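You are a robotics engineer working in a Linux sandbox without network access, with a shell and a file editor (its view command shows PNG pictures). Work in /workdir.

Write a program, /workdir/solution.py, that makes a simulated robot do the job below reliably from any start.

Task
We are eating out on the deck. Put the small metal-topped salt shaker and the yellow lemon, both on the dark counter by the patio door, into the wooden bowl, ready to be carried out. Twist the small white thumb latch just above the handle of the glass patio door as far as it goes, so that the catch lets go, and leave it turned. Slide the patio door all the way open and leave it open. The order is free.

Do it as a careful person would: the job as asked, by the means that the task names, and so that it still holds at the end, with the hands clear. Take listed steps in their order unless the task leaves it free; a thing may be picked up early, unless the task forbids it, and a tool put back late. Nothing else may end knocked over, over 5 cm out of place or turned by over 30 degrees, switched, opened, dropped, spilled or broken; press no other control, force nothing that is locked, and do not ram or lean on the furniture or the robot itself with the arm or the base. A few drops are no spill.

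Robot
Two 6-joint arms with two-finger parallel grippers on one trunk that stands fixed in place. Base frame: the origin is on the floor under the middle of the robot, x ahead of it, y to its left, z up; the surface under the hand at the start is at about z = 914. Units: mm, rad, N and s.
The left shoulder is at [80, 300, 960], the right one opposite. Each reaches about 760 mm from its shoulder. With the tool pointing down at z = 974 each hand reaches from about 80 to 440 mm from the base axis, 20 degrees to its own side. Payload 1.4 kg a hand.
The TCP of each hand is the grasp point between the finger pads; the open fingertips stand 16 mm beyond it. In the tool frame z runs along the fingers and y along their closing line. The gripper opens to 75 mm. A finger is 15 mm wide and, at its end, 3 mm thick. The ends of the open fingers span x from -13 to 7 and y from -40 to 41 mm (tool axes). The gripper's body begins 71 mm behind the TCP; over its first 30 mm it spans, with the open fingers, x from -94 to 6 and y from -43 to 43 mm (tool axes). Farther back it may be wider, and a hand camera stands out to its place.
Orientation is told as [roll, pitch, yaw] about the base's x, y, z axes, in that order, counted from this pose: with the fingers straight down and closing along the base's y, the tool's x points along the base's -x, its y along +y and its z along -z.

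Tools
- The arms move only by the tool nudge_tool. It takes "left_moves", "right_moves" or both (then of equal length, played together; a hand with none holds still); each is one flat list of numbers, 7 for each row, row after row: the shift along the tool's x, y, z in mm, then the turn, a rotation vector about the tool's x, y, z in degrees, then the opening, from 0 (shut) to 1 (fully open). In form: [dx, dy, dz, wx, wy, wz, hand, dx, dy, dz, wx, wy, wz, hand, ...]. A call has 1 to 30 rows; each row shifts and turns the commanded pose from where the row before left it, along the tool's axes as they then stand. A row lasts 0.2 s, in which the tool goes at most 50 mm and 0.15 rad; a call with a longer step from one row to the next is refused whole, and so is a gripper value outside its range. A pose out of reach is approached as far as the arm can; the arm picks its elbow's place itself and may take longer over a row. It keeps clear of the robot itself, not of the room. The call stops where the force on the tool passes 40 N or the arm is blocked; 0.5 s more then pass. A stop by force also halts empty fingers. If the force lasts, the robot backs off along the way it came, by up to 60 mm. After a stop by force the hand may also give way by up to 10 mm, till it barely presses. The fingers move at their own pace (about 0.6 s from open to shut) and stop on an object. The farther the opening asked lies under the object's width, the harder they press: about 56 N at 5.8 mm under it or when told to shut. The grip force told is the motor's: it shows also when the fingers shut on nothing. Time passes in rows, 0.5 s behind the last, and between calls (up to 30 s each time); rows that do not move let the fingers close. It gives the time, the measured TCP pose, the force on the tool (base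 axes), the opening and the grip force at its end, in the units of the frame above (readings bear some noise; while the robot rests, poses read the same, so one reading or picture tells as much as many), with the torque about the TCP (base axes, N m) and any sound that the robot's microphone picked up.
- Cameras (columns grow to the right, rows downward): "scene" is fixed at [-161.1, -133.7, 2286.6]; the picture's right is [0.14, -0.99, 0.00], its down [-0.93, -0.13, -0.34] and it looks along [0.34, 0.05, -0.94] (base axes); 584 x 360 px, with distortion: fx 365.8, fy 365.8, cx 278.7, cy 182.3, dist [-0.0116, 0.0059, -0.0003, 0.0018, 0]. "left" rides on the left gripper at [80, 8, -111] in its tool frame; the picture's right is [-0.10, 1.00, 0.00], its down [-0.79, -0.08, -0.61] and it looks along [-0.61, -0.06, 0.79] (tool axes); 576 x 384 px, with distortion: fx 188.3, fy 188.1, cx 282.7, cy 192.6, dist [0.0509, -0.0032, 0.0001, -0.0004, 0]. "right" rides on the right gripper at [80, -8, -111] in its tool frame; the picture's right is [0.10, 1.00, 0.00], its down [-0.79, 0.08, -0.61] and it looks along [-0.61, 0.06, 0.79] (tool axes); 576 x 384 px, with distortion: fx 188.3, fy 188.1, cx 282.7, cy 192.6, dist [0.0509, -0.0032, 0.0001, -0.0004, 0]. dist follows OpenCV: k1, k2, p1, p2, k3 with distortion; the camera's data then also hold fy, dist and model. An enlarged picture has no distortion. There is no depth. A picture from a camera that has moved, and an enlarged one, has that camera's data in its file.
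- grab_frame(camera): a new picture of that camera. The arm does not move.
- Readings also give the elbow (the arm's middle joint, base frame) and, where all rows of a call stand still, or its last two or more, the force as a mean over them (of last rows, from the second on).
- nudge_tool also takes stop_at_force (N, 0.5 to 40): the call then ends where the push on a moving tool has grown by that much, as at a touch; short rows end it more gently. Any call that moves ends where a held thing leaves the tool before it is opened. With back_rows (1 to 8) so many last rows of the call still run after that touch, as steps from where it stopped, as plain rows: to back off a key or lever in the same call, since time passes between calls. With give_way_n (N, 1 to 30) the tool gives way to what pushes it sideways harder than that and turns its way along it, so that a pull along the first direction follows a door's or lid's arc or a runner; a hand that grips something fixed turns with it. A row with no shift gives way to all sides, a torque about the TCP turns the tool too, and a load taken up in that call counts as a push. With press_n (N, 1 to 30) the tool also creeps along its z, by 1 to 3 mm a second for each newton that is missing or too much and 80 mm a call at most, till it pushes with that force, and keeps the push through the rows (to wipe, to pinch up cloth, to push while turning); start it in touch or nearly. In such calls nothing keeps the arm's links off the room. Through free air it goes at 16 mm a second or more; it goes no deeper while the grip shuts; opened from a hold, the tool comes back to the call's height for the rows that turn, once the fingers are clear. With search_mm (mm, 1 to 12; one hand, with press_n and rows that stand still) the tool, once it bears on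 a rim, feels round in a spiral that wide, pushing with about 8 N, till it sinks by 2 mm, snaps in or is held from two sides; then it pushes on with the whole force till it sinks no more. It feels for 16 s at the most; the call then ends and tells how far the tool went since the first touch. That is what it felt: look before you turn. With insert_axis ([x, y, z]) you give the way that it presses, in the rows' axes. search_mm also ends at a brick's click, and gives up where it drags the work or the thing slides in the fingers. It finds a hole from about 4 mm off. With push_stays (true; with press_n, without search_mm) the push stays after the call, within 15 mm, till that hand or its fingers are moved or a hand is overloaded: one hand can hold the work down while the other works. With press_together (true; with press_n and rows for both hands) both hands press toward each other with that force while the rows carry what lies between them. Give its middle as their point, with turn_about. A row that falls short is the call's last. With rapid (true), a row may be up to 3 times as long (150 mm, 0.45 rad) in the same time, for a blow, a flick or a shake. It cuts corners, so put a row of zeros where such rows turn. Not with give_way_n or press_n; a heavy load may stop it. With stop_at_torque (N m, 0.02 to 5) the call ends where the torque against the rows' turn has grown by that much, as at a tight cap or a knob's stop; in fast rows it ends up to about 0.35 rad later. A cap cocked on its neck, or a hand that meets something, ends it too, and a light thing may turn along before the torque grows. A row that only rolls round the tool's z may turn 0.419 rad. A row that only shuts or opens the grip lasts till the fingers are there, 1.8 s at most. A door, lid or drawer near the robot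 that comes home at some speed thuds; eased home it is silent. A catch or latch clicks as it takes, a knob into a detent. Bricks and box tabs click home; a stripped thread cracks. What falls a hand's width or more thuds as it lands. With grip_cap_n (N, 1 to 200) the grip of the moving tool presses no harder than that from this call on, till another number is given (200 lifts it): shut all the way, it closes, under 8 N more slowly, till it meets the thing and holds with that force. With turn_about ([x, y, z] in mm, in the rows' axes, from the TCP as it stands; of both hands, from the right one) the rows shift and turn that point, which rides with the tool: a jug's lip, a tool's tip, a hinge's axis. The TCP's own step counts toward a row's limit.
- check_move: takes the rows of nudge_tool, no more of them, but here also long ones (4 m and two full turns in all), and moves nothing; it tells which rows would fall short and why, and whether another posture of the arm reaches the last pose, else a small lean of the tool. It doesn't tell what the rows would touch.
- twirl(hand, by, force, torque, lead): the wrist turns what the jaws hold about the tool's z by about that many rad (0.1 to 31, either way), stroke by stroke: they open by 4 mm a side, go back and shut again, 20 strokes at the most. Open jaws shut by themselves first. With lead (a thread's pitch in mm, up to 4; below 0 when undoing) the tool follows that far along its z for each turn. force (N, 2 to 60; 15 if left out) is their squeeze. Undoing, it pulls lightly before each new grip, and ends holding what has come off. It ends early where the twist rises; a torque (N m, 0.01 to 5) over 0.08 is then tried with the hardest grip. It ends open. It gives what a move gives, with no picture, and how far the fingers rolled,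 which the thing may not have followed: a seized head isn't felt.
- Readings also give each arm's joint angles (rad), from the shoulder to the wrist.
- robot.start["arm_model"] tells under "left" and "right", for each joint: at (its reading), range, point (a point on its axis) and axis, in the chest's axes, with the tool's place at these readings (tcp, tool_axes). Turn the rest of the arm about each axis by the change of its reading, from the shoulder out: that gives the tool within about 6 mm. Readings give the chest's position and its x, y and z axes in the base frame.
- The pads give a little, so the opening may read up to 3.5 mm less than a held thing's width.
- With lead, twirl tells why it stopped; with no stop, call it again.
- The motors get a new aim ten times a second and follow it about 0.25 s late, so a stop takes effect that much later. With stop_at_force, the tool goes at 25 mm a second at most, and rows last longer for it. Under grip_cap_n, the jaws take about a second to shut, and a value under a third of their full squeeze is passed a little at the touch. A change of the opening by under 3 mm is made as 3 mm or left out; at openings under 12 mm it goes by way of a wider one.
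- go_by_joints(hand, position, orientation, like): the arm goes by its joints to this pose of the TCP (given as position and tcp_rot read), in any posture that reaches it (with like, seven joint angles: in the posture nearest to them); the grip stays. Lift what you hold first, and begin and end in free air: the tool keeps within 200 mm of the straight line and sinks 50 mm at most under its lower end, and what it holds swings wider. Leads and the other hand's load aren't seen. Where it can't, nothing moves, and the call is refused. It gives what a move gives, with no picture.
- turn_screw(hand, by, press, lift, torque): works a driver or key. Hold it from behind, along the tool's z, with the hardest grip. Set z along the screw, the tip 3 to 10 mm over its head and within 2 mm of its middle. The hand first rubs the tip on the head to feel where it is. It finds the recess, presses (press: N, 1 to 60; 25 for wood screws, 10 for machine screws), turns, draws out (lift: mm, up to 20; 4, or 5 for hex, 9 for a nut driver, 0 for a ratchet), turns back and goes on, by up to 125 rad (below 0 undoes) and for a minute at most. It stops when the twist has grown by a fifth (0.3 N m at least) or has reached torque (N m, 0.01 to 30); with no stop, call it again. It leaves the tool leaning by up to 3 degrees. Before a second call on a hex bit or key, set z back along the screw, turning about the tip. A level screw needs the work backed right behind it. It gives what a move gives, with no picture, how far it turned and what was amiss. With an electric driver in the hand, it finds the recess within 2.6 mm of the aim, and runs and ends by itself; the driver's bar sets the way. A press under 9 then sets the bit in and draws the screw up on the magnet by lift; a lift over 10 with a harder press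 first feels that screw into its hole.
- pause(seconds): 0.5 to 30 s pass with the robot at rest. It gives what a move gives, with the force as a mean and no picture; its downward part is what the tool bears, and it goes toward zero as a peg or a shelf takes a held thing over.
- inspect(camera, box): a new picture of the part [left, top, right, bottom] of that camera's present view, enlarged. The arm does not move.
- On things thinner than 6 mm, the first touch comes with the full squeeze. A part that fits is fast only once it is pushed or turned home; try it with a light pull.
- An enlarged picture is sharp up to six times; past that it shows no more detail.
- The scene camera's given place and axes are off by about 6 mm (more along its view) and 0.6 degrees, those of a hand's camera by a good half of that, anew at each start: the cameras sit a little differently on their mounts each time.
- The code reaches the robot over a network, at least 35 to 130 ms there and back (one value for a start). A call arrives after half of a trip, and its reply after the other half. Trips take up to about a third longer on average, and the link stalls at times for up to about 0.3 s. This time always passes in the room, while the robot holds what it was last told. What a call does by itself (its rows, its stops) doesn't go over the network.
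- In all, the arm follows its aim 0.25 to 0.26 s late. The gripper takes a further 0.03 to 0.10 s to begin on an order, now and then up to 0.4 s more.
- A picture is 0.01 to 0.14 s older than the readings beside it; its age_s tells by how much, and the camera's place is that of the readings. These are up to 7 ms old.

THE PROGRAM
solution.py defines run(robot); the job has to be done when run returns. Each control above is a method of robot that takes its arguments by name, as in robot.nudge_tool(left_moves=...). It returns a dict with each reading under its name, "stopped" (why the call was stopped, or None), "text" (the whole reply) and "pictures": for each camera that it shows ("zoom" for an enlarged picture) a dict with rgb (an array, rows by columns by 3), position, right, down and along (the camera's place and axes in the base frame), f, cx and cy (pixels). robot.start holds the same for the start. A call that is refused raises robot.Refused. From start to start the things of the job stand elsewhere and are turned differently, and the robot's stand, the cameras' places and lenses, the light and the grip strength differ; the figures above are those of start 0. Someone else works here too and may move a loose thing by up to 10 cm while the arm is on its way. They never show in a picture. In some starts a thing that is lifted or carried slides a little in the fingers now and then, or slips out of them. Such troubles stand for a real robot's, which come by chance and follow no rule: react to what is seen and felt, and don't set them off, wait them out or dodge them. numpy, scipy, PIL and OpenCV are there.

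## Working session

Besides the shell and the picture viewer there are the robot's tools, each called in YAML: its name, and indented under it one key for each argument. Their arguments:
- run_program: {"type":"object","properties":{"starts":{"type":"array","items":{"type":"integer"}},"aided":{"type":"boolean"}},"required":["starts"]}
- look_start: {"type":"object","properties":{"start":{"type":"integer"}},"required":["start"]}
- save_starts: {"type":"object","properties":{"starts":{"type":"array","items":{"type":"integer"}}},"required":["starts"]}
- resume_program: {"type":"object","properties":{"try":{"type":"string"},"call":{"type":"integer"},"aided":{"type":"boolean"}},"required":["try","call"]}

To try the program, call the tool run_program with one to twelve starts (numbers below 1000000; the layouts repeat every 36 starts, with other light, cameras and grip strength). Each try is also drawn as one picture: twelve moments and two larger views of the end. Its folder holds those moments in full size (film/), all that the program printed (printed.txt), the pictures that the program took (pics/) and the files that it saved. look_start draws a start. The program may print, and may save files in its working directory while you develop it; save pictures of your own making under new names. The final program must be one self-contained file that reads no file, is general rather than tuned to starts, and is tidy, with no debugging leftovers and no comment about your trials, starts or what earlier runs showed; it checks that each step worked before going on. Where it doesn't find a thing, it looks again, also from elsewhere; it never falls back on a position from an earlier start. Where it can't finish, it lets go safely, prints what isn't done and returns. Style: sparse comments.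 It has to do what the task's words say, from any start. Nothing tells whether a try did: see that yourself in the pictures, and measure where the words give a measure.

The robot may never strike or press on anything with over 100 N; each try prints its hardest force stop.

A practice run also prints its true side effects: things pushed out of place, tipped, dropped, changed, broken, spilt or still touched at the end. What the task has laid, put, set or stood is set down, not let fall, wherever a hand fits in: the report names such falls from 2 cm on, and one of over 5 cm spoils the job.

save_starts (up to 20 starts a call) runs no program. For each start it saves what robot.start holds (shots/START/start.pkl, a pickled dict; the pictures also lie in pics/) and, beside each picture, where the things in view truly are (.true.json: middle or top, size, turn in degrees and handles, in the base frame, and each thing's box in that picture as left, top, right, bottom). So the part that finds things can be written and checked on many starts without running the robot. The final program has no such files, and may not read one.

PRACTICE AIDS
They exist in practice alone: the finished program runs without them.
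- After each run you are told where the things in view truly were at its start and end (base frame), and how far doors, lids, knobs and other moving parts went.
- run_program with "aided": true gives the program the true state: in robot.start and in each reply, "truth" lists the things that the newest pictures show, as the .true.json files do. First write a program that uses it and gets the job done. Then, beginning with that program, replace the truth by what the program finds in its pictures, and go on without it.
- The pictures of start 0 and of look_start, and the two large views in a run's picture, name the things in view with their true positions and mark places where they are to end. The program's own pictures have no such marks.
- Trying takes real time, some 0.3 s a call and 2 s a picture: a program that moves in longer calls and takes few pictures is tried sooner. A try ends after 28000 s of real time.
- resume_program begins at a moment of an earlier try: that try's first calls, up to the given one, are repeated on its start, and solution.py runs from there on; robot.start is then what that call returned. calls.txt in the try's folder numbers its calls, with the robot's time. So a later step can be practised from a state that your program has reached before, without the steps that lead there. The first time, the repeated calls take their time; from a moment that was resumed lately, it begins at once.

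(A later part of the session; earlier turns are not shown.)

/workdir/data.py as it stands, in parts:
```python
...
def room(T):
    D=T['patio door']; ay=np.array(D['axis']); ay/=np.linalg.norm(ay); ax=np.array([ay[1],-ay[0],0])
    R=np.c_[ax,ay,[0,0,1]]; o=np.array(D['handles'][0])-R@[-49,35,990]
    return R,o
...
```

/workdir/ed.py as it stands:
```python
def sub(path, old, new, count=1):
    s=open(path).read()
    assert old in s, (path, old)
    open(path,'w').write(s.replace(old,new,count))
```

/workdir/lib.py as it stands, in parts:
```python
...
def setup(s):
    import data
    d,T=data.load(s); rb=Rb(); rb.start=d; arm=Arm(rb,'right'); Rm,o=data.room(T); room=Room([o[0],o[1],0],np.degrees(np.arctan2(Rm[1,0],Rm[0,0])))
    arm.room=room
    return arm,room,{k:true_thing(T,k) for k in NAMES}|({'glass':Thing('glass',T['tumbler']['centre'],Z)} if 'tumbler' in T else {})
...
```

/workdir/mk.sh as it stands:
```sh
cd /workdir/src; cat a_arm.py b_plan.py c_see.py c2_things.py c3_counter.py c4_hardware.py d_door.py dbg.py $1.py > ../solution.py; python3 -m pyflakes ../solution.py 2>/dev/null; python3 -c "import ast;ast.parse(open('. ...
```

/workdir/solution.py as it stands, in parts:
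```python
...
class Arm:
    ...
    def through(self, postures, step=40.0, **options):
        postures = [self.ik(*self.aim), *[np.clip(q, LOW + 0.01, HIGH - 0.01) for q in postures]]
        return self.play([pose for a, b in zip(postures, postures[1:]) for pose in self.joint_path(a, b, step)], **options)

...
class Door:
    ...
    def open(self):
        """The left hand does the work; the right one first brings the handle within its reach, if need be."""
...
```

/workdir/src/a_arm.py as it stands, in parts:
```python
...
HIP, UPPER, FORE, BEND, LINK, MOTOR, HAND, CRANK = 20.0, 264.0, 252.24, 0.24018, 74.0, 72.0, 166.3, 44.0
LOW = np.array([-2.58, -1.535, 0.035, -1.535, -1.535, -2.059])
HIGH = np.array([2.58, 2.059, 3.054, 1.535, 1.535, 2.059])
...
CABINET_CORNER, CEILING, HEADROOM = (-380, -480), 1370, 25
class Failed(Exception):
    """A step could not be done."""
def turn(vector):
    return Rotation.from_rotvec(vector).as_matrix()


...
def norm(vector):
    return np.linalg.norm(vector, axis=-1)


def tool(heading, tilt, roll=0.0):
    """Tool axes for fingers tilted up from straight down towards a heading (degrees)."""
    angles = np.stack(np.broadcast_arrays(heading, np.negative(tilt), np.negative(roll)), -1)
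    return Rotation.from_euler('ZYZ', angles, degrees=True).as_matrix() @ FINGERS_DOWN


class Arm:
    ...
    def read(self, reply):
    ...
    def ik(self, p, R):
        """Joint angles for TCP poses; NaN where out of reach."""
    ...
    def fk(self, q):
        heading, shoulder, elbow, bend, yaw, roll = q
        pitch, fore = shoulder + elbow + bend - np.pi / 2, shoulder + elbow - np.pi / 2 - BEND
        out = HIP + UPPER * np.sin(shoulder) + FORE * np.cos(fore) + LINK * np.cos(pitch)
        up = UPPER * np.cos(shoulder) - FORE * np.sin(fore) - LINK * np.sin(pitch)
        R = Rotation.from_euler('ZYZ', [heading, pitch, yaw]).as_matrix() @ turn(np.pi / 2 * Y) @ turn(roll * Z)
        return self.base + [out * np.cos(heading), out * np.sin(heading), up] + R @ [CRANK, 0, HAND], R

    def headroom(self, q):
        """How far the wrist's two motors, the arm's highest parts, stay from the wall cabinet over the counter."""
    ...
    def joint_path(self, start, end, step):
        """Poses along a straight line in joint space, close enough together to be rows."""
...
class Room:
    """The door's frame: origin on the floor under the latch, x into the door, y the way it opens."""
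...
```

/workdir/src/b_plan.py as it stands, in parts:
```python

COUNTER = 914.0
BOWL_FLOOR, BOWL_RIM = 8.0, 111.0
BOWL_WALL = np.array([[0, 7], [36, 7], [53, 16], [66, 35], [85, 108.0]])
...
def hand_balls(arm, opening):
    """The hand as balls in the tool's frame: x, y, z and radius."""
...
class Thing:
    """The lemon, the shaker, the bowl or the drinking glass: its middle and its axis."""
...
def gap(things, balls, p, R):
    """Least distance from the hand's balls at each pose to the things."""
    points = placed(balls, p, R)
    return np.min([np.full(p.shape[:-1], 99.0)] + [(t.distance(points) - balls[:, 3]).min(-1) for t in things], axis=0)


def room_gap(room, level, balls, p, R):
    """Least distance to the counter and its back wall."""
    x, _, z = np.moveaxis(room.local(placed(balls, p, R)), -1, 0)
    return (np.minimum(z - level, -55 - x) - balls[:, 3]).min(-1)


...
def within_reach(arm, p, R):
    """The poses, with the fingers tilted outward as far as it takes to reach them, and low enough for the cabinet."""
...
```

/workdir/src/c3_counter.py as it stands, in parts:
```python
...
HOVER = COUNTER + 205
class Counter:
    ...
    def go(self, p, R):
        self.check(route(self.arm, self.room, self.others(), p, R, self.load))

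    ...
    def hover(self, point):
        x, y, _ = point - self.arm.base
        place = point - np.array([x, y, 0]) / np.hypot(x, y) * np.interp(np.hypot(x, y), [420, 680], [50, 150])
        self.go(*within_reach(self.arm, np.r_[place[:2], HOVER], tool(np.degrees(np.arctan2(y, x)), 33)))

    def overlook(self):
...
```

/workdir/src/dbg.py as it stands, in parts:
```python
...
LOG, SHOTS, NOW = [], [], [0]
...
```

```bash
cd /workdir; cat src/x21.py; cat src/dbg.py; cat src/e_main.py; cat t37.py; cat final.py; cp -r src src_bak10
```

```text
def survey(robot, arms):
    """Draw both arms in and find the door's frame, looking again from there if need be."""
    pictures = robot.start['pictures']
    fits = [find_room(View(pictures['scene']), View(pictures['left']))]
    for arm in arms:
        arm.through([arm.q + 1.5 * UP, arm.folded(np.degrees(arm.q[0]))])
    for heading in (-15, -50):
        if max(worth for _, worth in fits) < 0.9:
            arms[0].through([arms[0].folded(heading)])
            fits.append(find_room(View(keep(robot.grab_frame(camera='scene'), 'scene')), arms[0].view()))
    room, worth = max(fits, key=lambda fit: fit[1])
    log('room', room.origin, room.heading, worth, len(fits))
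    if worth < 0.65:
        raise Failed('the door and the counter are nowhere to be seen')
    return room


def open_door(left, right, room):
    arm = right if right.reaches(room.at(LATCH_HOLD), tool(room.heading, 90)) else left
    leaf = undo_latch(arm, room)
    draw_in(arm)
    Door(left, right, leaf).open()


def job(robot):
    left, right = Arm(robot, 'left'), Arm(robot, 'right')
    try:
        room = left.room = right.room = survey(robot, [right, left])
    except Failed as trouble:
        print(f'Nothing is done: {trouble}.')
        return
    for what, work in (('The lemon and the shaker are not both in the bowl', Counter(robot, right, room).fill_bowl),):
        try:
            work()
        except Failed as trouble:
            print(f'{what}: {trouble}.')
        for arm in (left, right):
            with contextlib.suppress(Failed):
                draw_in(arm)


import pickle
np.set_printoptions(suppress=True, precision=1, linewidth=200)
LOG, SHOTS, NOW = [], [], [0]
def log(*a): LOG.append(f'{NOW[0]:5.0f} ' + ' '.join(str(x) for x in a))
def keep(reply, cam):
    pic = dict(reply['pictures'][cam]); pic['tag'] = f'{len(SHOTS)} {cam}'; pic['truth'] = {t['name']: t for t in reply.get('truth', [])}
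    SHOTS.append(pic); log('pic', pic['tag']); return pic
_read = Arm.read
def _timed(self, reply):
    _read(self, reply); NOW[0] = reply['t']
    if self.stopped: log('STOP', self.side, self.stopped[:90])
Arm.read = _timed
def run(robot):
    try: job(robot)
    finally:
        open('log.txt', 'w').write('\n'.join(LOG) + '\n'); pickle.dump(SHOTS, open('shots.pkl', 'wb'))
        print('t', NOW[0], 'stops', sum('STOP' in l for l in LOG))


def survey(robot, arms):
    """Draw both arms in and find the door's frame, looking again from there if need be."""
    pictures = robot.start['pictures']
    fits = [find_room(View(pictures['scene']), View(pictures['left']))]
    for arm in arms:
        arm.through([arm.q + 1.5 * UP, arm.folded(np.degrees(arm.q[0]))])
    for heading in (-15, -50):
        if max(worth for _, worth in fits) < 0.9:
            arms[0].through([arms[0].folded(heading)])
            fits.append(find_room(View(keep(robot.grab_frame(camera='scene'), 'scene')), arms[0].view()))
    room, worth = max(fits, key=lambda fit: fit[1])
    log('room', room.origin, room.heading, worth, len(fits))
    if worth < 0.65:
        raise Failed('the door and the counter are nowhere to be seen')
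    return room


def open_door(left, right, room):
    arm = right if right.reaches(room.at(LATCH_HOLD), tool(room.heading, 90)) else left
    leaf = undo_latch(arm, room)
    draw_in(arm)
    Door(left, right, leaf).open()


def job(robot):
    left, right = Arm(robot, 'left'), Arm(robot, 'right')
    try:
        room = left.room = right.room = survey(robot, [right, left])
    except Failed as trouble:
        print(f'Nothing is done: {trouble}.')
        return
    for what, work in (('The lemon and the shaker are not both in the bowl', Counter(robot, right, room).fill_bowl),
                       ('The door is not unlatched and fully open', lambda: open_door(left, right, room))):
        try:
            work()
        except Failed as trouble:
            print(f'{what}: {trouble}.')
        for arm in (left, right):
            with contextlib.suppress(Failed):
                draw_in(arm)
from lib import *
import sys
exec(open('src/c3_counter.py').read())
S=[int(x) for x in sys.argv[1:]] or LAYOUTS
from multiprocessing import Pool
def one(s):
    arm,room,things=setup(s); out=[]; arm.opening=75
    rng=np.random.default_rng(s)
    def through(qs,**k):
        qs=[arm.ik(*arm.aim),*qs]; Q=np.concatenate([np.linspace(a,b,20) for a,b in zip(qs,qs[1:])] or [qs]); h=arm.headroom(Q).min()
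        ps,Rs=map(np.array,zip(*map(arm.fk,Q))); balls=np.vstack([hand_balls(arm,arm.opening),*([c.load.balls()] if c.load else [])])
        g=gap(c.others(),balls,ps,Rs); 
        arm.aim=arm.fk(qs[-1]); arm.p,arm.R=arm.aim; arm.q=qs[-1]
        out.append((tag[0],h,g.min(),len(qs)-1,arm.p[2],np.degrees(np.arccos(-arm.R[2,2])))); return True
    arm.through=through; tag=['']
    c=Counter(None,arm,room); c.things=things
    tag[0]='in'; arm.through([arm.q+1.5*UP,arm.folded(np.degrees(arm.q[0]))]); tag[0]='fold'; arm.through([arm.folded(room.heading+10)]); arm.through([arm.folded(room.heading-100)])
    for kind in ('lemon','shaker'):
        tag[0]='hb'; c.hover(things['bowl'].middle)
        x, y, _ = things['bowl'].middle - arm.base
        R = tool(np.degrees(np.arctan2(y, x)), 28, 90)
        tag[0]='top'; c.go(*within_reach(arm, np.r_[things['bowl'].middle[:2], HOVER] - 35 * R[:, 0], R))
        tag[0]='h'+kind[0]; c.hover(things[kind].middle)
        tag[0]='pre'; p,R,cost=c.plan(kind); c.go(*drawn_back(arm,p,R,70)); tag[0]='in'; th=things.pop(kind); arm.through([arm.ik(p,R)])
        arm.opening=57 if kind=='lemon' else 38; c.load=Thing(kind,R.T@(th.middle-p),R.T@th.axis)
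        tag[0]='rise'; c.rise(); tag[0]='carry'; c.hover(things['bowl'].middle)
        places,R=plan_release(arm,c.load,kind=='shaker',things['bowl'],[],c.others('bowl'))
        tag[0]='over'; c.go(*within_reach(arm, np.r_[places[0][:2], max(places[0][2] + 75, HOVER - 15)], R)); c.load=None; arm.opening=75
    tag[0]='search'
    for x, y in ((-250, -450), (-250, -620), (-480, -650), (-480, -480)): c.hover(room.at([x,y,COUNTER]))
    return f'{s} '+' '.join(f'{t}:h{h:.0f}/g{g:.0f}/n{n}/z{z:.0f}/t{tl:.0f}' for t,h,g,n,z,tl in out if h<20 or (g<20 and t not in ('in','pre','rise')) or (z<1100 and t not in ('in','pre')))
with Pool(2) as P: print('\n'.join(P.map(one,S)))
import re, ast
parts = 'a_arm b_plan c_see c2_things c3_counter c4_hardware d_door e_main'.split()
s = ''.join(open(f'/workdir/src/{n}.py').read() for n in parts)
s = ''.join(l for l in s.splitlines(True) if not re.match(r'\s*(log\(|self\.info = )', l))
s = re.sub(r"keep\((\S+\.(?:grab_frame|inspect)\([^()]*\)), ([\w.']+)\)", r"\1['pictures'][\2]", s)
for old, new in [('p, R, cost = self.plan(', 'p, R, _ = self.plan('), ('leaf, _, angle, score = find_leaf(', 'leaf, _, angle, _ = find_leaf('),
                 ('seen, roll, angle, score = find_leaf(', 'seen, roll, _, score = find_leaf('), ('def job(robot)', 'def run(robot)')]:
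    assert old in s, old
    s = s.replace(old, new)
assert not re.search(r'(?<![.\w])(log|keep)\(|pickle|truth|open\(\'', s)
tree = ast.parse(s)
for f in ast.walk(tree):
    if isinstance(f, ast.FunctionDef):
        names = [n for n in ast.walk(f) if isinstance(n, ast.Name)]
        unused = ({n.id for n in names if isinstance(n.ctx, ast.Store)} | {a.arg for a in f.args.args}) - {n.id for n in names if isinstance(n.ctx, ast.Load)} - {'_', 'self'}
        if unused: print('unused in', f.name, unused)
for name in set(re.findall(r'^(?:\s*def |class )(\w+)', s, re.M)) | set(re.findall(r'\b[A-Z][A-Z_]+\b', s)):
    if len(re.findall(rf'\b{name}\b', s)) < 2: print('once:', name)
open('/workdir/solution.py', 'w').write(s)
print(len(s.splitlines()), 'lines, longest', max(map(len, s.splitlines())))
```

```bash
cd /workdir; python3 - <<'E'
from ed import sub
sub('src/dbg.py',"def run(robot):\n","""ROUTES = []
_route = route
def route(arm, room, things, p, R, load=None):
    flat = lambda t: t and (t.kind, t.middle.copy(), t.axis.copy())
    rec = dict(t=NOW[0], aim=arm.aim, now=(arm.p, arm.R), room=(room.origin, room.heading), things=[flat(t) for t in things], p=p, R=R, load=flat(load), opening=arm.opening, ceiling=arm.ceiling)
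    ROUTES.append(rec); through = arm.through
    def noted(postures, *a, **k):
        rec['way'] = np.array(postures); return through(postures, *a, **k)
    arm.through = noted
    try: return _route(arm, room, things, p, R, load)
    finally: del arm.through
def run(robot):
""")
sub('src/dbg.py',"pickle.dump(SHOTS, open('shots.pkl', 'wb'))","pickle.dump(SHOTS, open('shots.pkl', 'wb')); pickle.dump(ROUTES, open('routes.pkl', 'wb'))")
E
sh mk.sh x21; wc -l solution.py
```

```text
1313 solution.py
```

run_program:
  starts: [5056,52]

```text
start 5056: the program ran to its end; ended at 216 s after 191 calls; force stops 0; side effects: bowl of fruit lemon6 on the floor; wooden bowl was pushed out of place; patio door was not taken as far as it goes; picture: runs/067_start5056/film.png
truly, at the start (base frame, mm): salt shaker middle [463.0, -642.0, 958.0], turned 138.0 degrees; wooden bowl middle [234.0, -670.0, 970.0], turned -124.0 degrees; lemon middle [456.0, -728.0, 942.0], turned 8.0 degrees; patio door middle [698.0, 297.0, 993.0], slid to 0.0 (shut 0.0, open 740.0); top counter drawer middle [253.0, -827.0, 802.0], slid to 0.0 (shut 0.0, open 400.0)
truly, at the end (base frame, mm): salt shaker middle [476.0, -661.0, 933.0], turned -124.0 degrees; wooden bowl middle [551.0, -299.0, 56.0], turned -70.0 degrees; lemon middle [-837.0, -470.0, 25.0], turned -41.0 degrees; patio door middle [698.0, 297.0, 993.0], slid to 0.0 (shut 0.0, open 740.0)
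truly, parts that move: patio door slides from 0 (shut) to 740 (open) mm: 0 at the start, 0 to 0 on the way, 0 at the end; top counter drawer slides from 0 (shut) to 400 (open) mm: 0 at the start, 0 to 0 on the way, 0 at the end; fan wall switch turns from -6 (shut) to 6 (open) degrees: 6 at the start, 6 to 6 on the way, 6 at the end; counter light switch turns from -6 (shut) to 6 (open) degrees: 6 at the start, 6 to 6 on the way, 6 at the end; patio door latch turns from 0 (shut) to 50 (open) degrees: -0 at the start, -0 to -0 on the way, -0 at the end
Trying again: the bowl is not where it was.
Trying again: the bowl is nowhere to be seen.
Trying again: the bowl is nowhere to be seen.
Trying again: the bowl is nowhere to be seen.
Trying again: the bowl is nowhere to be seen.
Trying again: the bowl is nowhere to be seen.
Trying again: the bowl is nowhere to be seen.
Trying again: the bowl is nowhere to be seen.
Trying again: the bowl is nowhere to be seen.
Trying again: the bowl is nowhere to be seen.
Trying again: the bowl is nowhere to be seen.
The lemon and the shaker are not both in the bowl: every attempt went wrong.
t 215.6 stops 0

start 52: the program ran to its end; ended at 173 s after 119 calls; force stops 0; side effects: patio door was not taken as far as it goes; picture: runs/067_start52/film.png
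truly, at the start (base frame, mm): salt shaker middle [463.0, -642.0, 958.0], turned 138.0 degrees; wooden bowl middle [234.0, -669.0, 970.0], turned -124.0 degrees; lemon middle [456.0, -728.0, 942.0], turned 8.0 degrees; patio door latch middle [671.0, -102.0, 1132.0], turned to -0.0 degrees (shut 0.0, open 50.0); patio door middle [698.0, 297.0, 993.0], slid to 0.0 (shut 0.0, open 740.0); top counter drawer middle [253.0, -827.0, 802.0], slid to 0.0 (shut 0.0, open 400.0)
truly, at the end (base frame, mm): salt shaker middle [222.0, -692.0, 966.0], turned -137.0 degrees; wooden bowl middle [234.0, -673.0, 970.0], turned -127.0 degrees; lemon middle [233.0, -649.0, 951.0], turned -24.0 degrees; patio door latch middle [671.0, -102.0, 1132.0], turned to -0.0 degrees (shut 0.0, open 50.0); patio door middle [698.0, 297.0, 993.0], slid to 0.0 (shut 0.0, open 740.0); top counter drawer middle [253.0, -827.0, 802.0], slid to 0.0 (shut 0.0, open 400.0); tumbler middle [350.0, -910.0, 960.0], turned -90.0 degrees
truly, parts that move: patio door latch turns from 0 (shut) to 50 (open) degrees: -0 at the start, -0 to -0 on the way, -0 at the end; patio door slides from 0 (shut) to 740 (open) mm: 0 at the start, 0 to 0 on the way, 0 at the end; top counter drawer slides from 0 (shut) to 400 (open) mm: 0 at the start, 0 to 0 on the way, 0 at the end; fan wall switch turns from -6 (shut) to 6 (open) degrees: 6 at the start, 6 to 6 on the way, 6 at the end; counter light switch turns from -6 (shut) to 6 (open) degrees: 6 at the start, 6 to 6 on the way, 6 at the end
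Trying again: the shaker slipped from the fingers.
Trying again: the lemon is not well in the grip.
t 172.7 stops 1
```

```bash
cd /workdir; ls runs/067_start5056 runs/067_start52; grep -v settle runs/067_start5056/log.txt | head -70 | cut -c1-200
cat > t46.py <<'E'
from lib import *
import pickle,sys
def restore(rec):
    arm,_,_=setup(52); room=Room(*rec['room']); arm.room=room; arm.aim=rec['aim']; arm.p,arm.R=rec['now']; arm.opening=rec['opening']; arm.ceiling=rec['ceiling']
    return arm,room,[Thing(*t) for t in rec['things']],rec['load'] and Thing(*rec['load'])
if __name__=='__main__':
  for run in sys.argv[1:]:
    for i,rec in enumerate(pickle.load(open(f'runs/{run}/routes.pkl','rb'))[:14]):
        arm,room,things,load=restore(rec)
        qs=[arm.ik(*arm.aim),*rec['way']]
        poses=[pose for a,b in zip(qs,qs[1:]) for pose in arm.joint_path(a,b,40)]
        balls=np.vstack([hand_balls(arm,arm.opening),*([load.balls()] if load else [])])
        g=[gap(things,balls,p,R) for p,R in poses]; h=[arm.headroom(arm.ik(p,R)) for p,R in poses]
        print(i,round(rec['t']),load and load.kind,'n',len(qs)-1,'rows',len(poses),'gap',min(g).round(),'head',min(h).round(),arm.aim[0],rec['p'])
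        if load and load.kind=='shaker' and min(g)<25:
            print('   room',room.origin,room.heading,[(t.kind,t.middle) for t in things],load.middle)
            for (p,R),a,b in zip(poses,g,h): print('      ',p,p+R@load.middle,a.round(),b.round())
E
python3 t46.py 067_start5056 067_start52
```

```text
runs/067_start5056:
calls.txt
film
film.png
log.txt
pics
printed.txt
routes.pkl
shots.pkl
solution.py

runs/067_start52:
calls.txt
film
film.png
log.txt
pics
printed.txt
routes.pkl
shots.pkl
solution.py
    6 room [ 674.8 -106.6    0. ] -0.4559999999999982 1.319777663442833 1
    9 pic 0 zoom
    9 overlook 10 [('bowl', array([ 231., -677.,  970.]), array([0., 0., 1.]), np.float64(0.99)), ('lemon', array([ 454., -734.,  943.]), array([ 1., -0.,  0.]), np.float64(0.95)), ('shaker', array([ 
   13 pic 1 right
   13 glance bowl [ 226.4 -690.5  990.4] [0. 0. 1.] 0.99 [ -4.5 -13.   20.9]
   13    also lemon [ 453.3 -740.3  963.4] 1.00 [3.7 6.5 0. ]
   13    also shaker [ 440.8 -651.   978.9] 0.53 [-13.4   9.6  -0. ]
   16 pic 2 right
   16 top [-4.6 -1.1 -6.9] 0.89
   16 in bowl lemon 0
   16 in bowl shaker 0
   21 pic 3 right
   21 glance lemon [ 456.6 -740.6  967.5] [1. 0. 0.] 0.98 [ 3.2 -0.4  4.1]
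   21    also bowl [ 226.9 -679.8  994.5] 0.67 [ 0.4 10.7  0. ]
   21    also shaker [ 449.  -654.5  983. ] 0.45 [-5.2  6.1 -0. ]
   21 plan lemon [ 448.9 -742.9  968.3] 13.8
   25 pic 4 right
   25 sight lemon [ 451.  -753.3  958.9] [1. 0. 0.] 0.96 [ -5.6 -12.7  -8.6]
   25 plan lemon [ 446.9 -754.3  958.3] 17.4
   28 pic 5 right
   28 sight lemon [ 456.2 -745.5  953.2] [1. 0. 0.] 0.88 [ 1.6  6.5 -4.3]
   35 gripped 54.1 [-2.7  0.8  8.1] [-2.3  2.5 -0.6]
   40 pic 6 right
   40 glance bowl [ 224.  -691.4  986.9] [0. 0. 1.] 0.82 [0.8 5.  6.1]
   40    also shaker [ 440.7 -652.9  975.3] 0.53 [-10.2  13.6  -0. ]
   40 release [ -9.    0.1 -19. ] [-0.1 -0.4 -0.9] [-0.4 -0.8 -0.5]
   43 pic 7 right
   43 sight bowl [ 224.2 -684.9  975.8] [0. 0. 1.] 0.79 [  0.2   6.5 -11.1]
   49 down [-0.2 -0.3  0.8] [ 1.7 -4.4  4.6] 53.8
   49 let go [-0.2 -0.3  0.8] True 12.541053841846178
   56 pic 8 right
   56 top [-2.9 -8.   8. ] 0.90
   56 in bowl lemon 3881
   56    lies [ -7.1   8.6 -19.1] [0.3 1.  0. ]
   56 in bowl shaker 0
   61 pic 9 right
   61 glance shaker [ 471.8 -661.   969.4] [0. 0. 1.] 0.75 [20.8 -1.3  4.8]
   61    also bowl [ 242.3 -708.2  981. ] 0.74 [ 18.1 -23.6   0.1]
   61 plan shaker [ 469.5 -658.9  977.9] 0.2
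   63 pic 10 right
   63 sight shaker [ 464.8 -661.9  967.7] [0. 0. 1.] 0.70 [-7.  -0.9 -1.8]
   63 plan shaker [ 462.6 -659.9  976.1] 0.1
   65 pic 11 right
   65 sight shaker [ 461.7 -661.3  966.2] [0. 0. 1.] 0.70 [-3.3  0.7 -1.3]
   72 gripped 37.1 [3.6 0.5 9.9] [-2.1  2.9 -1. ]
   77 pic 12 right
   77 glance bowl [ 217.6 -601.9  951.1] [0. 0. 1.] 0.83 [  3.4  83.1 -26.5]
   78 pic 13 right
   78 glance bowl [ 216.2 -549.1  964.6] [0. 0. 1.] 0.68 [-1.3 52.8 13.4]
   78 release [23.1 -6.6 -3.5] [ 0.4 -0.5 -0.8] [0.  0.1 1. ]
   82 pic 14 right
   82 sight bowl [ 216.2 -549.1  964.6] [0. 0. 1.] 0.00 [0. 0. 0.]
   82 TROUBLE the bowl is not where it was
   86 pic 15 right
   86 glance bowl [ 195.9 -546.3  987.2] [0. 0. 1.] 0.10 [-20.4   2.8  22.7]
   88 pic 16 right
   88 glance bowl [ 421.2 -554.6  964.6] [0. 0. 1.] 0.00 [0. 0. 0.]
   90 pic 17 right
   90 glance bowl [ 419.8 -724.6  964.6] [0. 0. 1.] 0.00 [0. 0. 0.]
   93 pic 18 right
   93 glance bowl [ 189.6 -752.7  964.6] [0. 0. 1.] 0.00 [0. 0. 0.]
   95 pic 19 right
   95 glance bowl [ 191.  -582.7  964.6] [0. 0. 1.] 0.00 [0. 0. 0.]
   95 TROUBLE the bowl is nowhere to be seen
   97 pic 20 right
   97 glance bowl [ 191.  -582.7  964.6] [0. 0. 1.] 0.00 [0. 0. 0.]
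  100 pic 21 right
  100 glance bowl [ 421.2 -554.6  964.6] [0. 0. 1.] 0.00 [0. 0. 0.]
  102 pic 22 right
  102 glance bowl [ 419.8 -724.6  964.6] [0. 0. 1.] 0.00 [0. 0. 0.]
0 9 None n 2 rows 14 gap 80.0 head 42.0 [ 345.99 -251.92 1140.  ] [ 210.3  -631.93 1119.  ]
1 13 None n 1 rows 13 gap 45.0 head 51.0 [ 210.3  -631.93 1119.  ] [ 194.25 -704.25 1119.  ]
2 16 None n 8 rows 20 gap 38.0 head 23.0 [ 194.25 -704.25 1119.  ] [ 376.37 -654.11 1079.  ]
3 21 None n 2 rows 16 gap 9.0 head 22.0 [ 376.37 -654.11 1079.  ] [ 416.36 -747.51 1030.08]
4 37 lemon n 1 rows 14 gap 40.0 head 28.0 [ 445.6 -749.  1106.4] [ 202.9  -647.08 1119.  ]
5 40 lemon n 1 rows 4 gap 54.0 head 32.0 [ 202.9  -647.08 1119.  ] [ 215.9  -685.72 1104.  ]
6 54 None n 1 rows 10 gap 59.0 head 34.0 [ 216.2 -679.4 1109.3] [ 191.97 -698.37 1119.  ]
7 56 None n 8 rows 20 gap 55.0 head 25.0 [ 191.97 -698.37 1119.  ] [ 382.74 -596.85 1094.  ]
8 61 None n 1 rows 3 gap 37.0 head 36.0 [ 382.74 -596.85 1094.  ] [ 451.49 -643.16 1043.65]
9 74 shaker n 2 rows 12 gap 19.0 head 28.0 [ 459.3 -659.8 1101.3] [ 195.57 -638.65 1119.  ]
   room [ 674.77 -106.57    0.  ] -0.4559999999999982 [('bowl', array([ 214.16, -685.07,  977.63])), ('glass', array([ 373.17, -872.9 ,  968.13])), ('lemon', array([ 204.18, -684.45,  961.7 ]))] [3.64 0.   9.94]
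       [ 434.96 -685.1  1101.3 ] [ 438.61 -688.89 1092.12] 82.0 28.0
       [ 409.02 -708.76 1101.3 ] [ 412.41 -712.78 1092.12] 69.0 28.0
       [ 381.58 -730.67 1101.3 ] [ 384.71 -734.9  1092.12] 61.0 28.0
       [ 352.78 -750.75 1101.3 ] [ 355.63 -755.18 1092.12] 44.0 28.0
       [ 322.73 -768.9  1101.3 ] [ 325.28 -773.51 1092.12] 35.0 28.0
       [ 291.55 -785.06 1101.3 ] [ 293.8  -789.81 1092.12] 39.0 31.0
       [ 259.39 -799.14 1101.3 ] [ 261.32 -804.03 1092.12] 36.0 43.0
       [ 247.48 -769.16 1106.66] [ 249.21 -773.54 1097.19] 19.0 41.0
       [ 235.07 -737.96 1111.14] [ 236.6  -741.81 1101.4 ] 25.0 43.0
       [ 222.25 -705.7  1114.7 ] [ 223.56 -709.01 1104.73] 50.0 46.0
       [ 209.06 -672.55 1117.32] [ 210.15 -675.3  1107.16] 65.0 52.0
       [ 195.57 -638.65 1119.  ] [ 196.45 -640.84 1108.68] 39.0 59.0
10 77 shaker n 1 rows 3 gap 62.0 head 57.0 [ 195.57 -638.65 1119.  ] [ 194.43 -557.62 1119.  ]
11 78 shaker n 1 rows 3 gap 40.0 head 43.0 [ 194.43 -557.62 1119.  ] [ 256.5  -558.26 1104.  ]
12 85 shaker n 1 rows 2 gap 50.0 head 59.0 [ 253.2 -552.6 1109.3] [ 189.68 -506.76 1119.  ]
13 86 shaker n 2 rows 9 gap 46.0 head 25.0 [ 189.68 -506.76 1119.  ] [ 373.45 -520.91 1119.  ]
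0 9 None n 2 rows 13 gap 80.0 head 40.0 [ 345.93 -251.56 1140.  ] [ 213.6  -615.41 1119.  ]
1 12 None n 1 rows 13 gap 38.0 head 47.0 [ 213.6  -615.41 1119.  ] [ 188.03 -695.28 1119.  ]
2 16 None n 8 rows 20 gap 25.0 head 22.0 [ 188.03 -695.28 1119.  ] [ 372.52 -650.06 1079.  ]
3 20 None n 1 rows 2 gap 42.0 head 25.0 [ 372.52 -650.06 1079.  ] [ 380.72 -593.18 1084.  ]
4 22 None n 1 rows 3 gap 37.0 head 30.0 [ 380.72 -593.18 1084.  ] [ 445.36 -632.68 1054.74]
5 34 shaker n 1 rows 4 gap 89.0 head 24.0 [ 451.2 -647.7 1100. ] [ 506.27 -527.01 1104.  ]
6 44 None n 2 rows 13 gap 80.0 head 39.0 [ 345.93 -251.56 1140.  ] [ 213.36 -615.92 1119.  ]
7 48 None n 1 rows 13 gap 38.0 head 47.0 [ 213.36 -615.92 1119.  ] [ 188.32 -694.89 1119.  ]
8 52 None n 8 rows 20 gap 25.0 head 22.0 [ 188.32 -694.89 1119.  ] [ 373.23 -649.07 1079.  ]
9 56 None n 8 rows 16 gap 15.0 head 25.0 [ 373.23 -649.07 1079.  ] [ 426.67 -713.2  1050.08]
10 83 None n 2 rows 13 gap 80.0 head 39.0 [ 345.93 -251.56 1140.  ] [ 213.32 -615.94 1119.  ]
11 87 None n 1 rows 13 gap 38.0 head 47.0 [ 213.32 -615.94 1119.  ] [ 188.12 -694.8  1119.  ]
12 90 None n 8 rows 20 gap 30.0 head 22.0 [ 188.12 -694.8  1119.  ] [ 384.4  -658.18 1084.  ]
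13 95 None n 8 rows 16 gap 12.0 head 25.0 [ 384.4  -658.18 1084.  ] [ 426.37 -755.9  1033.93]
```

```bash
cd /workdir; time python3 t37.py; grep -n "\.fk\b\|route(" src/[a-e]*.py
```

```text
0 hl:h22/g34/n1/z1074/t35 hs:h23/g50/n1/z1099/t33 rise:h25/g99/n6/z1097/t30 search:h26/g77/n2/z1074/t33
1 hl:h27/g31/n1/z1074/t33 rise:h25/g23/n7/z1100/t46 hs:h23/g50/n1/z1099/t33 rise:h28/g63/n6/z1087/t28 search:h26/g64/n2/z1079/t35
2 hl:h28/g48/n1/z1094/t42 search:h30/g90/n2/z1094/t42
3 hl:h26/g47/n1/z1099/t44 search:h30/g86/n2/z1094/t42
4 hl:h30/g32/n1/z1074/t35 search:h26/g82/n2/z1079/t35
5 hl:h24/g36/n1/z1079/t38 over:h23/g65/n1/z1094/t29 hs:h22/g46/n8/z1099/t33 rise:h26/g69/n6/z1097/t39 over:h26/g46/n2/z1099/t30 search:h26/g36/n2/z1079/t35
8 hl:h27/g31/n1/z1074/t33 search:h26/g72/n2/z1079/t35
9 hl:h26/g47/n1/z1094/t35 rise:h26/g57/n6/z1097/t39 search:h26/g75/n2/z1094/t38
10 hl:h28/g40/n1/z1084/t33 rise:h30/g39/n7/z1095/t45 rise:h25/g99/n6/z1097/t34 search:h26/g86/n2/z1079/t35
11 hl:h24/g42/n1/z1084/t40 over:h24/g58/n1/z1089/t36 over:h25/g32/n1/z1099/t35 search:h26/g36/n2/z1079/t35
12 hl:h25/g60/n2/z1084/t38 search:h26/g38/n2/z1079/t35
13 hl:h28/g48/n1/z1094/t35 search:h30/g85/n2/z1094/t42
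14 hl:h28/g48/n1/z1094/t35 search:h30/g65/n2/z1094/t42
17 
18 hl:h24/g38/n1/z1084/t40 hs:h23/g43/n8/z1094/t33 rise:h26/g51/n6/z1087/t39 carry:h22/g20/n8/z1119/t33 search:h26/g44/n2/z1079/t35
19 hl:h29/g45/n1/z1094/t42 rise:h29/g53/n6/z1097/t46 search:h30/g63/n2/z1094/t42
21 hl:h26/g48/n1/z1094/t40 hs:h28/g50/n1/z1094/t33 search:h26/g57/n2/z1094/t38
22 hl:h28/g48/n1/z1094/t42 search:h30/g71/n2/z1094/t42
24 hl:h24/g35/n1/z1079/t38 rise:h25/g72/n6/z1097/t37 carry:h17/g28/n12/z1119/t33 search:h26/g37/n2/z1079/t35
25 hl:h28/g49/n1/z1094/t38 rise:h29/g46/n6/z1097/t41 search:h30/g82/n2/z1094/t42
26 in:h19/g35/n2/z1140/t45 fold:h19/g99/n1/z1140/t45 fold:h13/g98/n1/z1140/t45 hl:h26/g32/n1/z1074/t33 rise:h25/g23/n7/z1075/t36 search:h24/g99/n2/z1074/t33
27 hl:h25/g35/n1/z1079/t33 hs:h28/g45/n1/z1094/t33 rise:h25/g71/n6/z1077/t35 search:h26/g88/n2/z1079/t35
28 hl:h26/g36/n1/z1079/t35 hs:h28/g46/n1/z1094/t33 rise:h26/g99/n6/z1097/t39 search:h27/g99/n2/z1084/t35
29 hb:h27/g60/n1/z1099/t33 hl:h26/g31/n2/z1074/t33 carry:h23/g36/n4/z1099/t33 over:h25/g55/n1/z1079/t26 hb:h25/g53/n1/z1099/t33 carry:h21/g32/n3/z1099/t33 over:h25/g32/n1/z1094/t32 search:h26/g31/n2/z1074/t33
30 hl:h25/g60/n2/z1089/t40 rise:h26/g99/n6/z1097/t39 search:h27/g86/n2/z1084/t35
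31 hl:h28/g46/n1/z1094/t35 hs:h24/g49/n1/z1099/t33 rise:h28/g99/n6/z1097/t43 search:h26/g99/n2/z1094/t38
33 hl:h28/g45/n1/z1094/t40 search:h30/g99/n2/z1094/t42
35 hl:h29/g31/n2/z1074/t35 hs:h23/g31/n4/z1094/t33 rise:h25/g46/n6/z1077/t35 carry:h24/g17/n8/z1119/t33 search:h26/g46/n2/z1074/t33
52 hl:h24/g35/n1/z1079/t38 hs:h23/g45/n8/z1094/t33 search:h26/g37/n2/z1079/t35
src/a_arm.py:141:            poses = [self.fk(q) for q in np.linspace(start, end, rows + 1)]
src/a_arm.py:180:        p, R = self.fk(q)
src/a_arm.py:181:        moved = [self.fk(q + step) for step in np.eye(6) * 1e-4]
src/b_plan.py:194:def route(arm, room, things, p, R, load=None):
src/b_plan.py:202:        return map(np.array, zip(*map(arm.fk, qs)))
src/b_plan_old.py:110:def route(arm, room, things, p, R, load=None, **options):
src/b_plan_old.py:126:        p, R = map(np.array, zip(*map(arm.fk, qs)))
src/b_plan_old.py:128:        wanted = np.minimum(30, ends + 0.15 * np.minimum(norm(p - arm.aim[0]), norm(p - arm.fk(goal)[0])))
src/c3_counter.py:30:        self.check(route(self.arm, self.room, self.others(), p, R, self.load))
src/d_door.py:177:        ramp = arm.joint_path(arm.ik(*arm.aim), steady, 25) + [arm.fk(steady)] * 2
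src/d_door.py:179:        arm.play(ramp + arm.joint_path(steady, tug, 140) + [arm.fk(tug)] * 2 + arm.joint_path(tug, steady, 140), rapid=True)
src/d_door_aided.py:106:    return arm.play(ramp + [arm.fk(q) for q in [steady] * 2 + [posture(peak * way)] * 3 + [steady]], rapid=True)
src/d_door_old.py:108:        tugs = [] if np.allclose(low, high) else [arm.fk(high), arm.fk(low)] * 3
src/dbg.py:17:def route(arm, room, things, p, R, load=None):
src/dbg.py:24:    try: return _route(arm, room, things, p, R, load)
real	0m20.925s
user	0m35.482s
sys	0m1.749s
```

```bash
cd /workdir; python3 - <<'E'
from ed import sub
sub('src/a_arm.py',"""        heading, shoulder, elbow, bend, yaw, roll = q
""","""        heading, shoulder, elbow, bend, yaw, roll = q.T
""")
sub('src/a_arm.py',"""        R = Rotation.from_euler('ZYZ', [heading, pitch, yaw]).as_matrix() @ turn(np.pi / 2 * Y) @ turn(roll * Z)
        return self.base + [out * np.cos(heading), out * np.sin(heading), up] + R @ [CRANK, 0, HAND], R
""","""        R = Rotation.from_euler('ZYZ', np.stack([heading, pitch, yaw], -1)).as_matrix() @ turn(np.pi / 2 * Y) @ turn(roll[..., None] * Z)
        return self.base + np.stack([out * np.cos(heading), out * np.sin(heading), up], -1) + R @ [CRANK, 0, HAND], R
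""")
s=open('src/b_plan.py').read()
s=s[:s.index('def route(')]+'''def detours(arm, q):
    """Postures near this one: drawn in, raised, and with the fingers tilted further out."""
    p, R = arm.fk(q)
    reach = norm((p - arm.base)[:2])
    outward = (p - arm.base) * [1, 1, 0] / reach
    back, up, tilt = np.array(list(itertools.product((0, 60, 130, 210), (0, 25, 55), (0, 0.25)))).T[..., None]
    places = p - np.minimum(back, max(reach - 290, 0)) * outward + up * Z
    postures = arm.ik(*within_reach(arm, places, turn(tilt * np.cross(outward, Z)) @ R))
    return np.clip([q, *postures[np.isfinite(postures).all(-1)]], LOW + 0.01, HIGH - 0.01)


def route(arm, room, things, p, R, load=None):
    """Go to a pose by the joints, over the things and clear of the walls, by the shortest way that leaves room enough."""
    def free(p, R):
        return np.stack([gap([thing], balls, p, R) for thing in things] + [room_gap(room, COUNTER, balls, p, R)], -1)

    def lack(qs):
        ps, Rs = arm.fk(qs)
        wanted = np.minimum(*[free(*end) + 0.15 * norm(ps - end[0])[:, None] for end in (arm.aim, (p, R))])
        return np.maximum((np.minimum(wanted, CLEARANCE) - free(ps, Rs)).max(-1), 2 * (HEADROOM - arm.headroom(qs)))

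    balls = np.vstack([hand_balls(arm, arm.opening), *([load.balls()] if load else [])])
    start, goal = arm.ik(*arm.aim), arm.ik(p, R)
    if not np.isfinite(goal).all():
        raise Failed('a pose is out of reach')
    if lack(np.linspace(start, goal, 40)).max() < 5:
        return arm.through([goal])
    ways, costs = start[None, None], np.zeros(1)
    for stage in [detours(arm, q) for q in np.linspace(start, goal, 6)] + [goal[None]]:
        here, there = np.broadcast_arrays(ways[:, -1], stage[:, None])
        lacks = lack(np.linspace(here, there, 7)[1:].reshape(-1, 6)).reshape(6, *here.shape[:2])
        costs = costs + norm(there - here) * (1 + (np.maximum(lacks, 0) / 5)**4).mean(0)
        ways, costs = np.concatenate([ways[costs.argmin(1)], stage[:, None]], axis=1), costs.min(1)
    return arm.through(ways[0, 1:])
'''
s=s.replace("COUNTER = 914.0\n","COUNTER, CLEARANCE = 914.0, 45.0\n")
open('src/b_plan.py','w').write(s)
sub('src/c3_counter.py',"""        self.go(*within_reach(self.arm, np.r_[place[:2], HOVER], tool(np.degrees(np.arctan2(y, x)), 33)))
""","""        height = HOVER + 20 * bool(self.load and self.standing)
        self.go(*within_reach(self.arm, np.r_[place[:2], height], tool(np.degrees(np.arctan2(y, x)), 33)))
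""")
E
cat > t47.py <<'E'
from t46 import *
import time
for run in sys.argv[1:]:
    for i,rec in enumerate(pickle.load(open(f'runs/{run}/routes.pkl','rb'))[:14]):
        arm,room,things,load=restore(rec); got=[]
        arm.through=lambda ps,step=40,**o: got.append(ps) or True
        t=time.time(); route(arm,room,things,rec['p'],rec['R'],load); t=time.time()-t
        out=f'{i} {load and load.kind} {t:.1f}s '
        for way in rec['way'],got[0]:
            qs=[arm.ik(*arm.aim),*way]; Q=np.concatenate([np.linspace(a,b,20) for a,b in zip(qs,qs[1:])])
            poses=[pose for a,b in zip(qs,qs[1:]) for pose in arm.joint_path(a,b,40)]
            balls=np.vstack([hand_balls(arm,arm.opening),*([load.balls()] if load else [])])
            out+=f' | n {len(way)} rows {len(poses)} gaps {[round(gap([t],balls,*arm.fk(Q)).min()) for t in things]} head {arm.headroom(Q).min():.0f}'
        print(out)
        if i==9 and load:
            for p,R in poses: print('     ',p,np.degrees(np.arccos(-R[2,2])).round(),gap(things,balls,p,R).round())
E
python3 t47.py 067_start5056 067_start52
```

```text
0 None 0.7s  | n 2 rows 14 gaps [80, 99, 99, 99] head 43 | n 7 rows 17 gaps [79, 99, 99, 99] head 25
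1 None 0.0s  | n 1 rows 13 gaps [45, 99, 99, 99] head 46 | n 1 rows 13 gaps [45, 99, 99, 99] head 46
2 None 0.6s  | n 8 rows 20 gaps [37, 99, 61, 99] head 23 | n 7 rows 19 gaps [39, 99, 61, 99] head 22
3 None 0.6s  | n 2 rows 16 gaps [8, 29, 40, 28] head 22 | n 7 rows 18 gaps [10, 29, 40, 28] head 30
4 lemon 0.0s  | n 1 rows 14 gaps [40, 87, 54] head 28 | n 1 rows 14 gaps [40, 87, 54] head 28
5 lemon 0.0s  | n 1 rows 4 gaps [53, 99, 99] head 32 | n 1 rows 4 gaps [53, 99, 99] head 32
6 None 0.0s  | n 1 rows 10 gaps [59, 99, 99, 98] head 27 | n 1 rows 10 gaps [59, 99, 99, 98] head 27
7 None 0.7s  | n 8 rows 20 gaps [53, 99, 99, 94] head 24 | n 7 rows 20 gaps [44, 99, 99, 96] head 23
8 None 0.0s  | n 1 rows 3 gaps [71, 37, 99, 99] head 26 | n 1 rows 3 gaps [71, 37, 99, 99] head 26
9 shaker 0.6s  | n 2 rows 12 gaps [18, 35, 69] head 28 | n 7 rows 14 gaps [39, 99, 79] head 22
      [ 438.04 -640.64 1103.95] 50.0 99.0
      [ 414.73 -619.64 1101.3 ] 50.0 99.0
      [ 380.48 -606.96 1106.31] 49.0 86.0
      [ 347.01 -592.17 1108.11] 48.0 65.0
      [ 314.68 -575.57 1106.66] 47.0 51.0
      [ 291.25 -574.35 1114.01] 45.0 43.0
      [ 268.04 -571.02 1121.14] 43.0 42.0
      [ 245.79 -566.38 1130.58] 41.0 48.0
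      [ 223.92 -559.51 1139.7 ] 40.0 57.0
      [ 220.38 -581.59 1142.13] 38.0 52.0
      [ 215.18 -603.94 1142.32] 36.0 51.0
      [ 206.1 -621.6 1131. ] 35.0 44.0
      [ 195.57 -638.65 1119.  ] 33.0 39.0
      [ 195.57 -638.65 1119.  ] 33.0 39.0
10 shaker 0.0s  | n 1 rows 3 gaps [62, 99, 79] head 57 | n 1 rows 3 gaps [62, 99, 79] head 57
11 shaker 0.0s  | n 1 rows 3 gaps [40, 99, 99] head 43 | n 1 rows 3 gaps [40, 99, 99] head 43
12 shaker 0.0s  | n 1 rows 2 gaps [48, 99, 99] head 38 | n 1 rows 2 gaps [48, 99, 99] head 38
13 shaker 0.6s  | n 2 rows 9 gaps [46, 99, 99] head 24 | n 7 rows 10 gaps [46, 99, 99] head 25
0 None 0.6s  | n 2 rows 13 gaps [80, 99, 99, 99] head 40 | n 7 rows 17 gaps [54, 99, 99, 99] head 24
1 None 0.6s  | n 1 rows 13 gaps [38, 99, 99, 97] head 41 | n 7 rows 19 gaps [43, 99, 99, 97] head 41
2 None 0.6s  | n 8 rows 20 gaps [29, 99, 51, 25] head 22 | n 7 rows 20 gaps [35, 99, 51, 25] head 22
3 None 0.0s  | n 1 rows 2 gaps [33, 99, 49, 24] head 25 | n 1 rows 2 gaps [33, 99, 49, 24] head 25
4 None 0.0s  | n 1 rows 3 gaps [62, 80, 37, 46] head 27 | n 1 rows 3 gaps [62, 80, 37, 46] head 27
5 shaker 0.0s  | n 1 rows 4 gaps [99, 81, 60] head 24 | n 1 rows 4 gaps [99, 81, 60] head 24
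6 None 0.6s  | n 2 rows 13 gaps [80, 99, 99, 99] head 40 | n 7 rows 17 gaps [54, 99, 99, 99] head 24
7 None 0.6s  | n 1 rows 13 gaps [38, 99, 97, 99] head 42 | n 7 rows 19 gaps [44, 99, 98, 99] head 42
8 None 0.6s  | n 8 rows 20 gaps [29, 99, 25, 99] head 22 | n 7 rows 20 gaps [35, 99, 25, 99] head 22
9 None 0.6s  | n 8 rows 16 gaps [33, 29, 15, 74] head 25 | n 7 rows 12 gaps [33, 29, 15, 74] head 26
10 None 0.6s  | n 2 rows 13 gaps [80, 99, 99, 99] head 40 | n 7 rows 17 gaps [54, 99, 99, 99] head 24
11 None 0.6s  | n 1 rows 13 gaps [38, 99, 99, 99] head 42 | n 7 rows 19 gaps [43, 99, 99, 99] head 42
12 None 0.6s  | n 8 rows 20 gaps [29, 99, 99, 99] head 22 | n 7 rows 20 gaps [39, 99, 99, 99] head 21
13 None 0.6s  | n 8 rows 16 gaps [12, 34, 66, 91] head 25 | n 7 rows 14 gaps [15, 34, 66, 91] head 26
```

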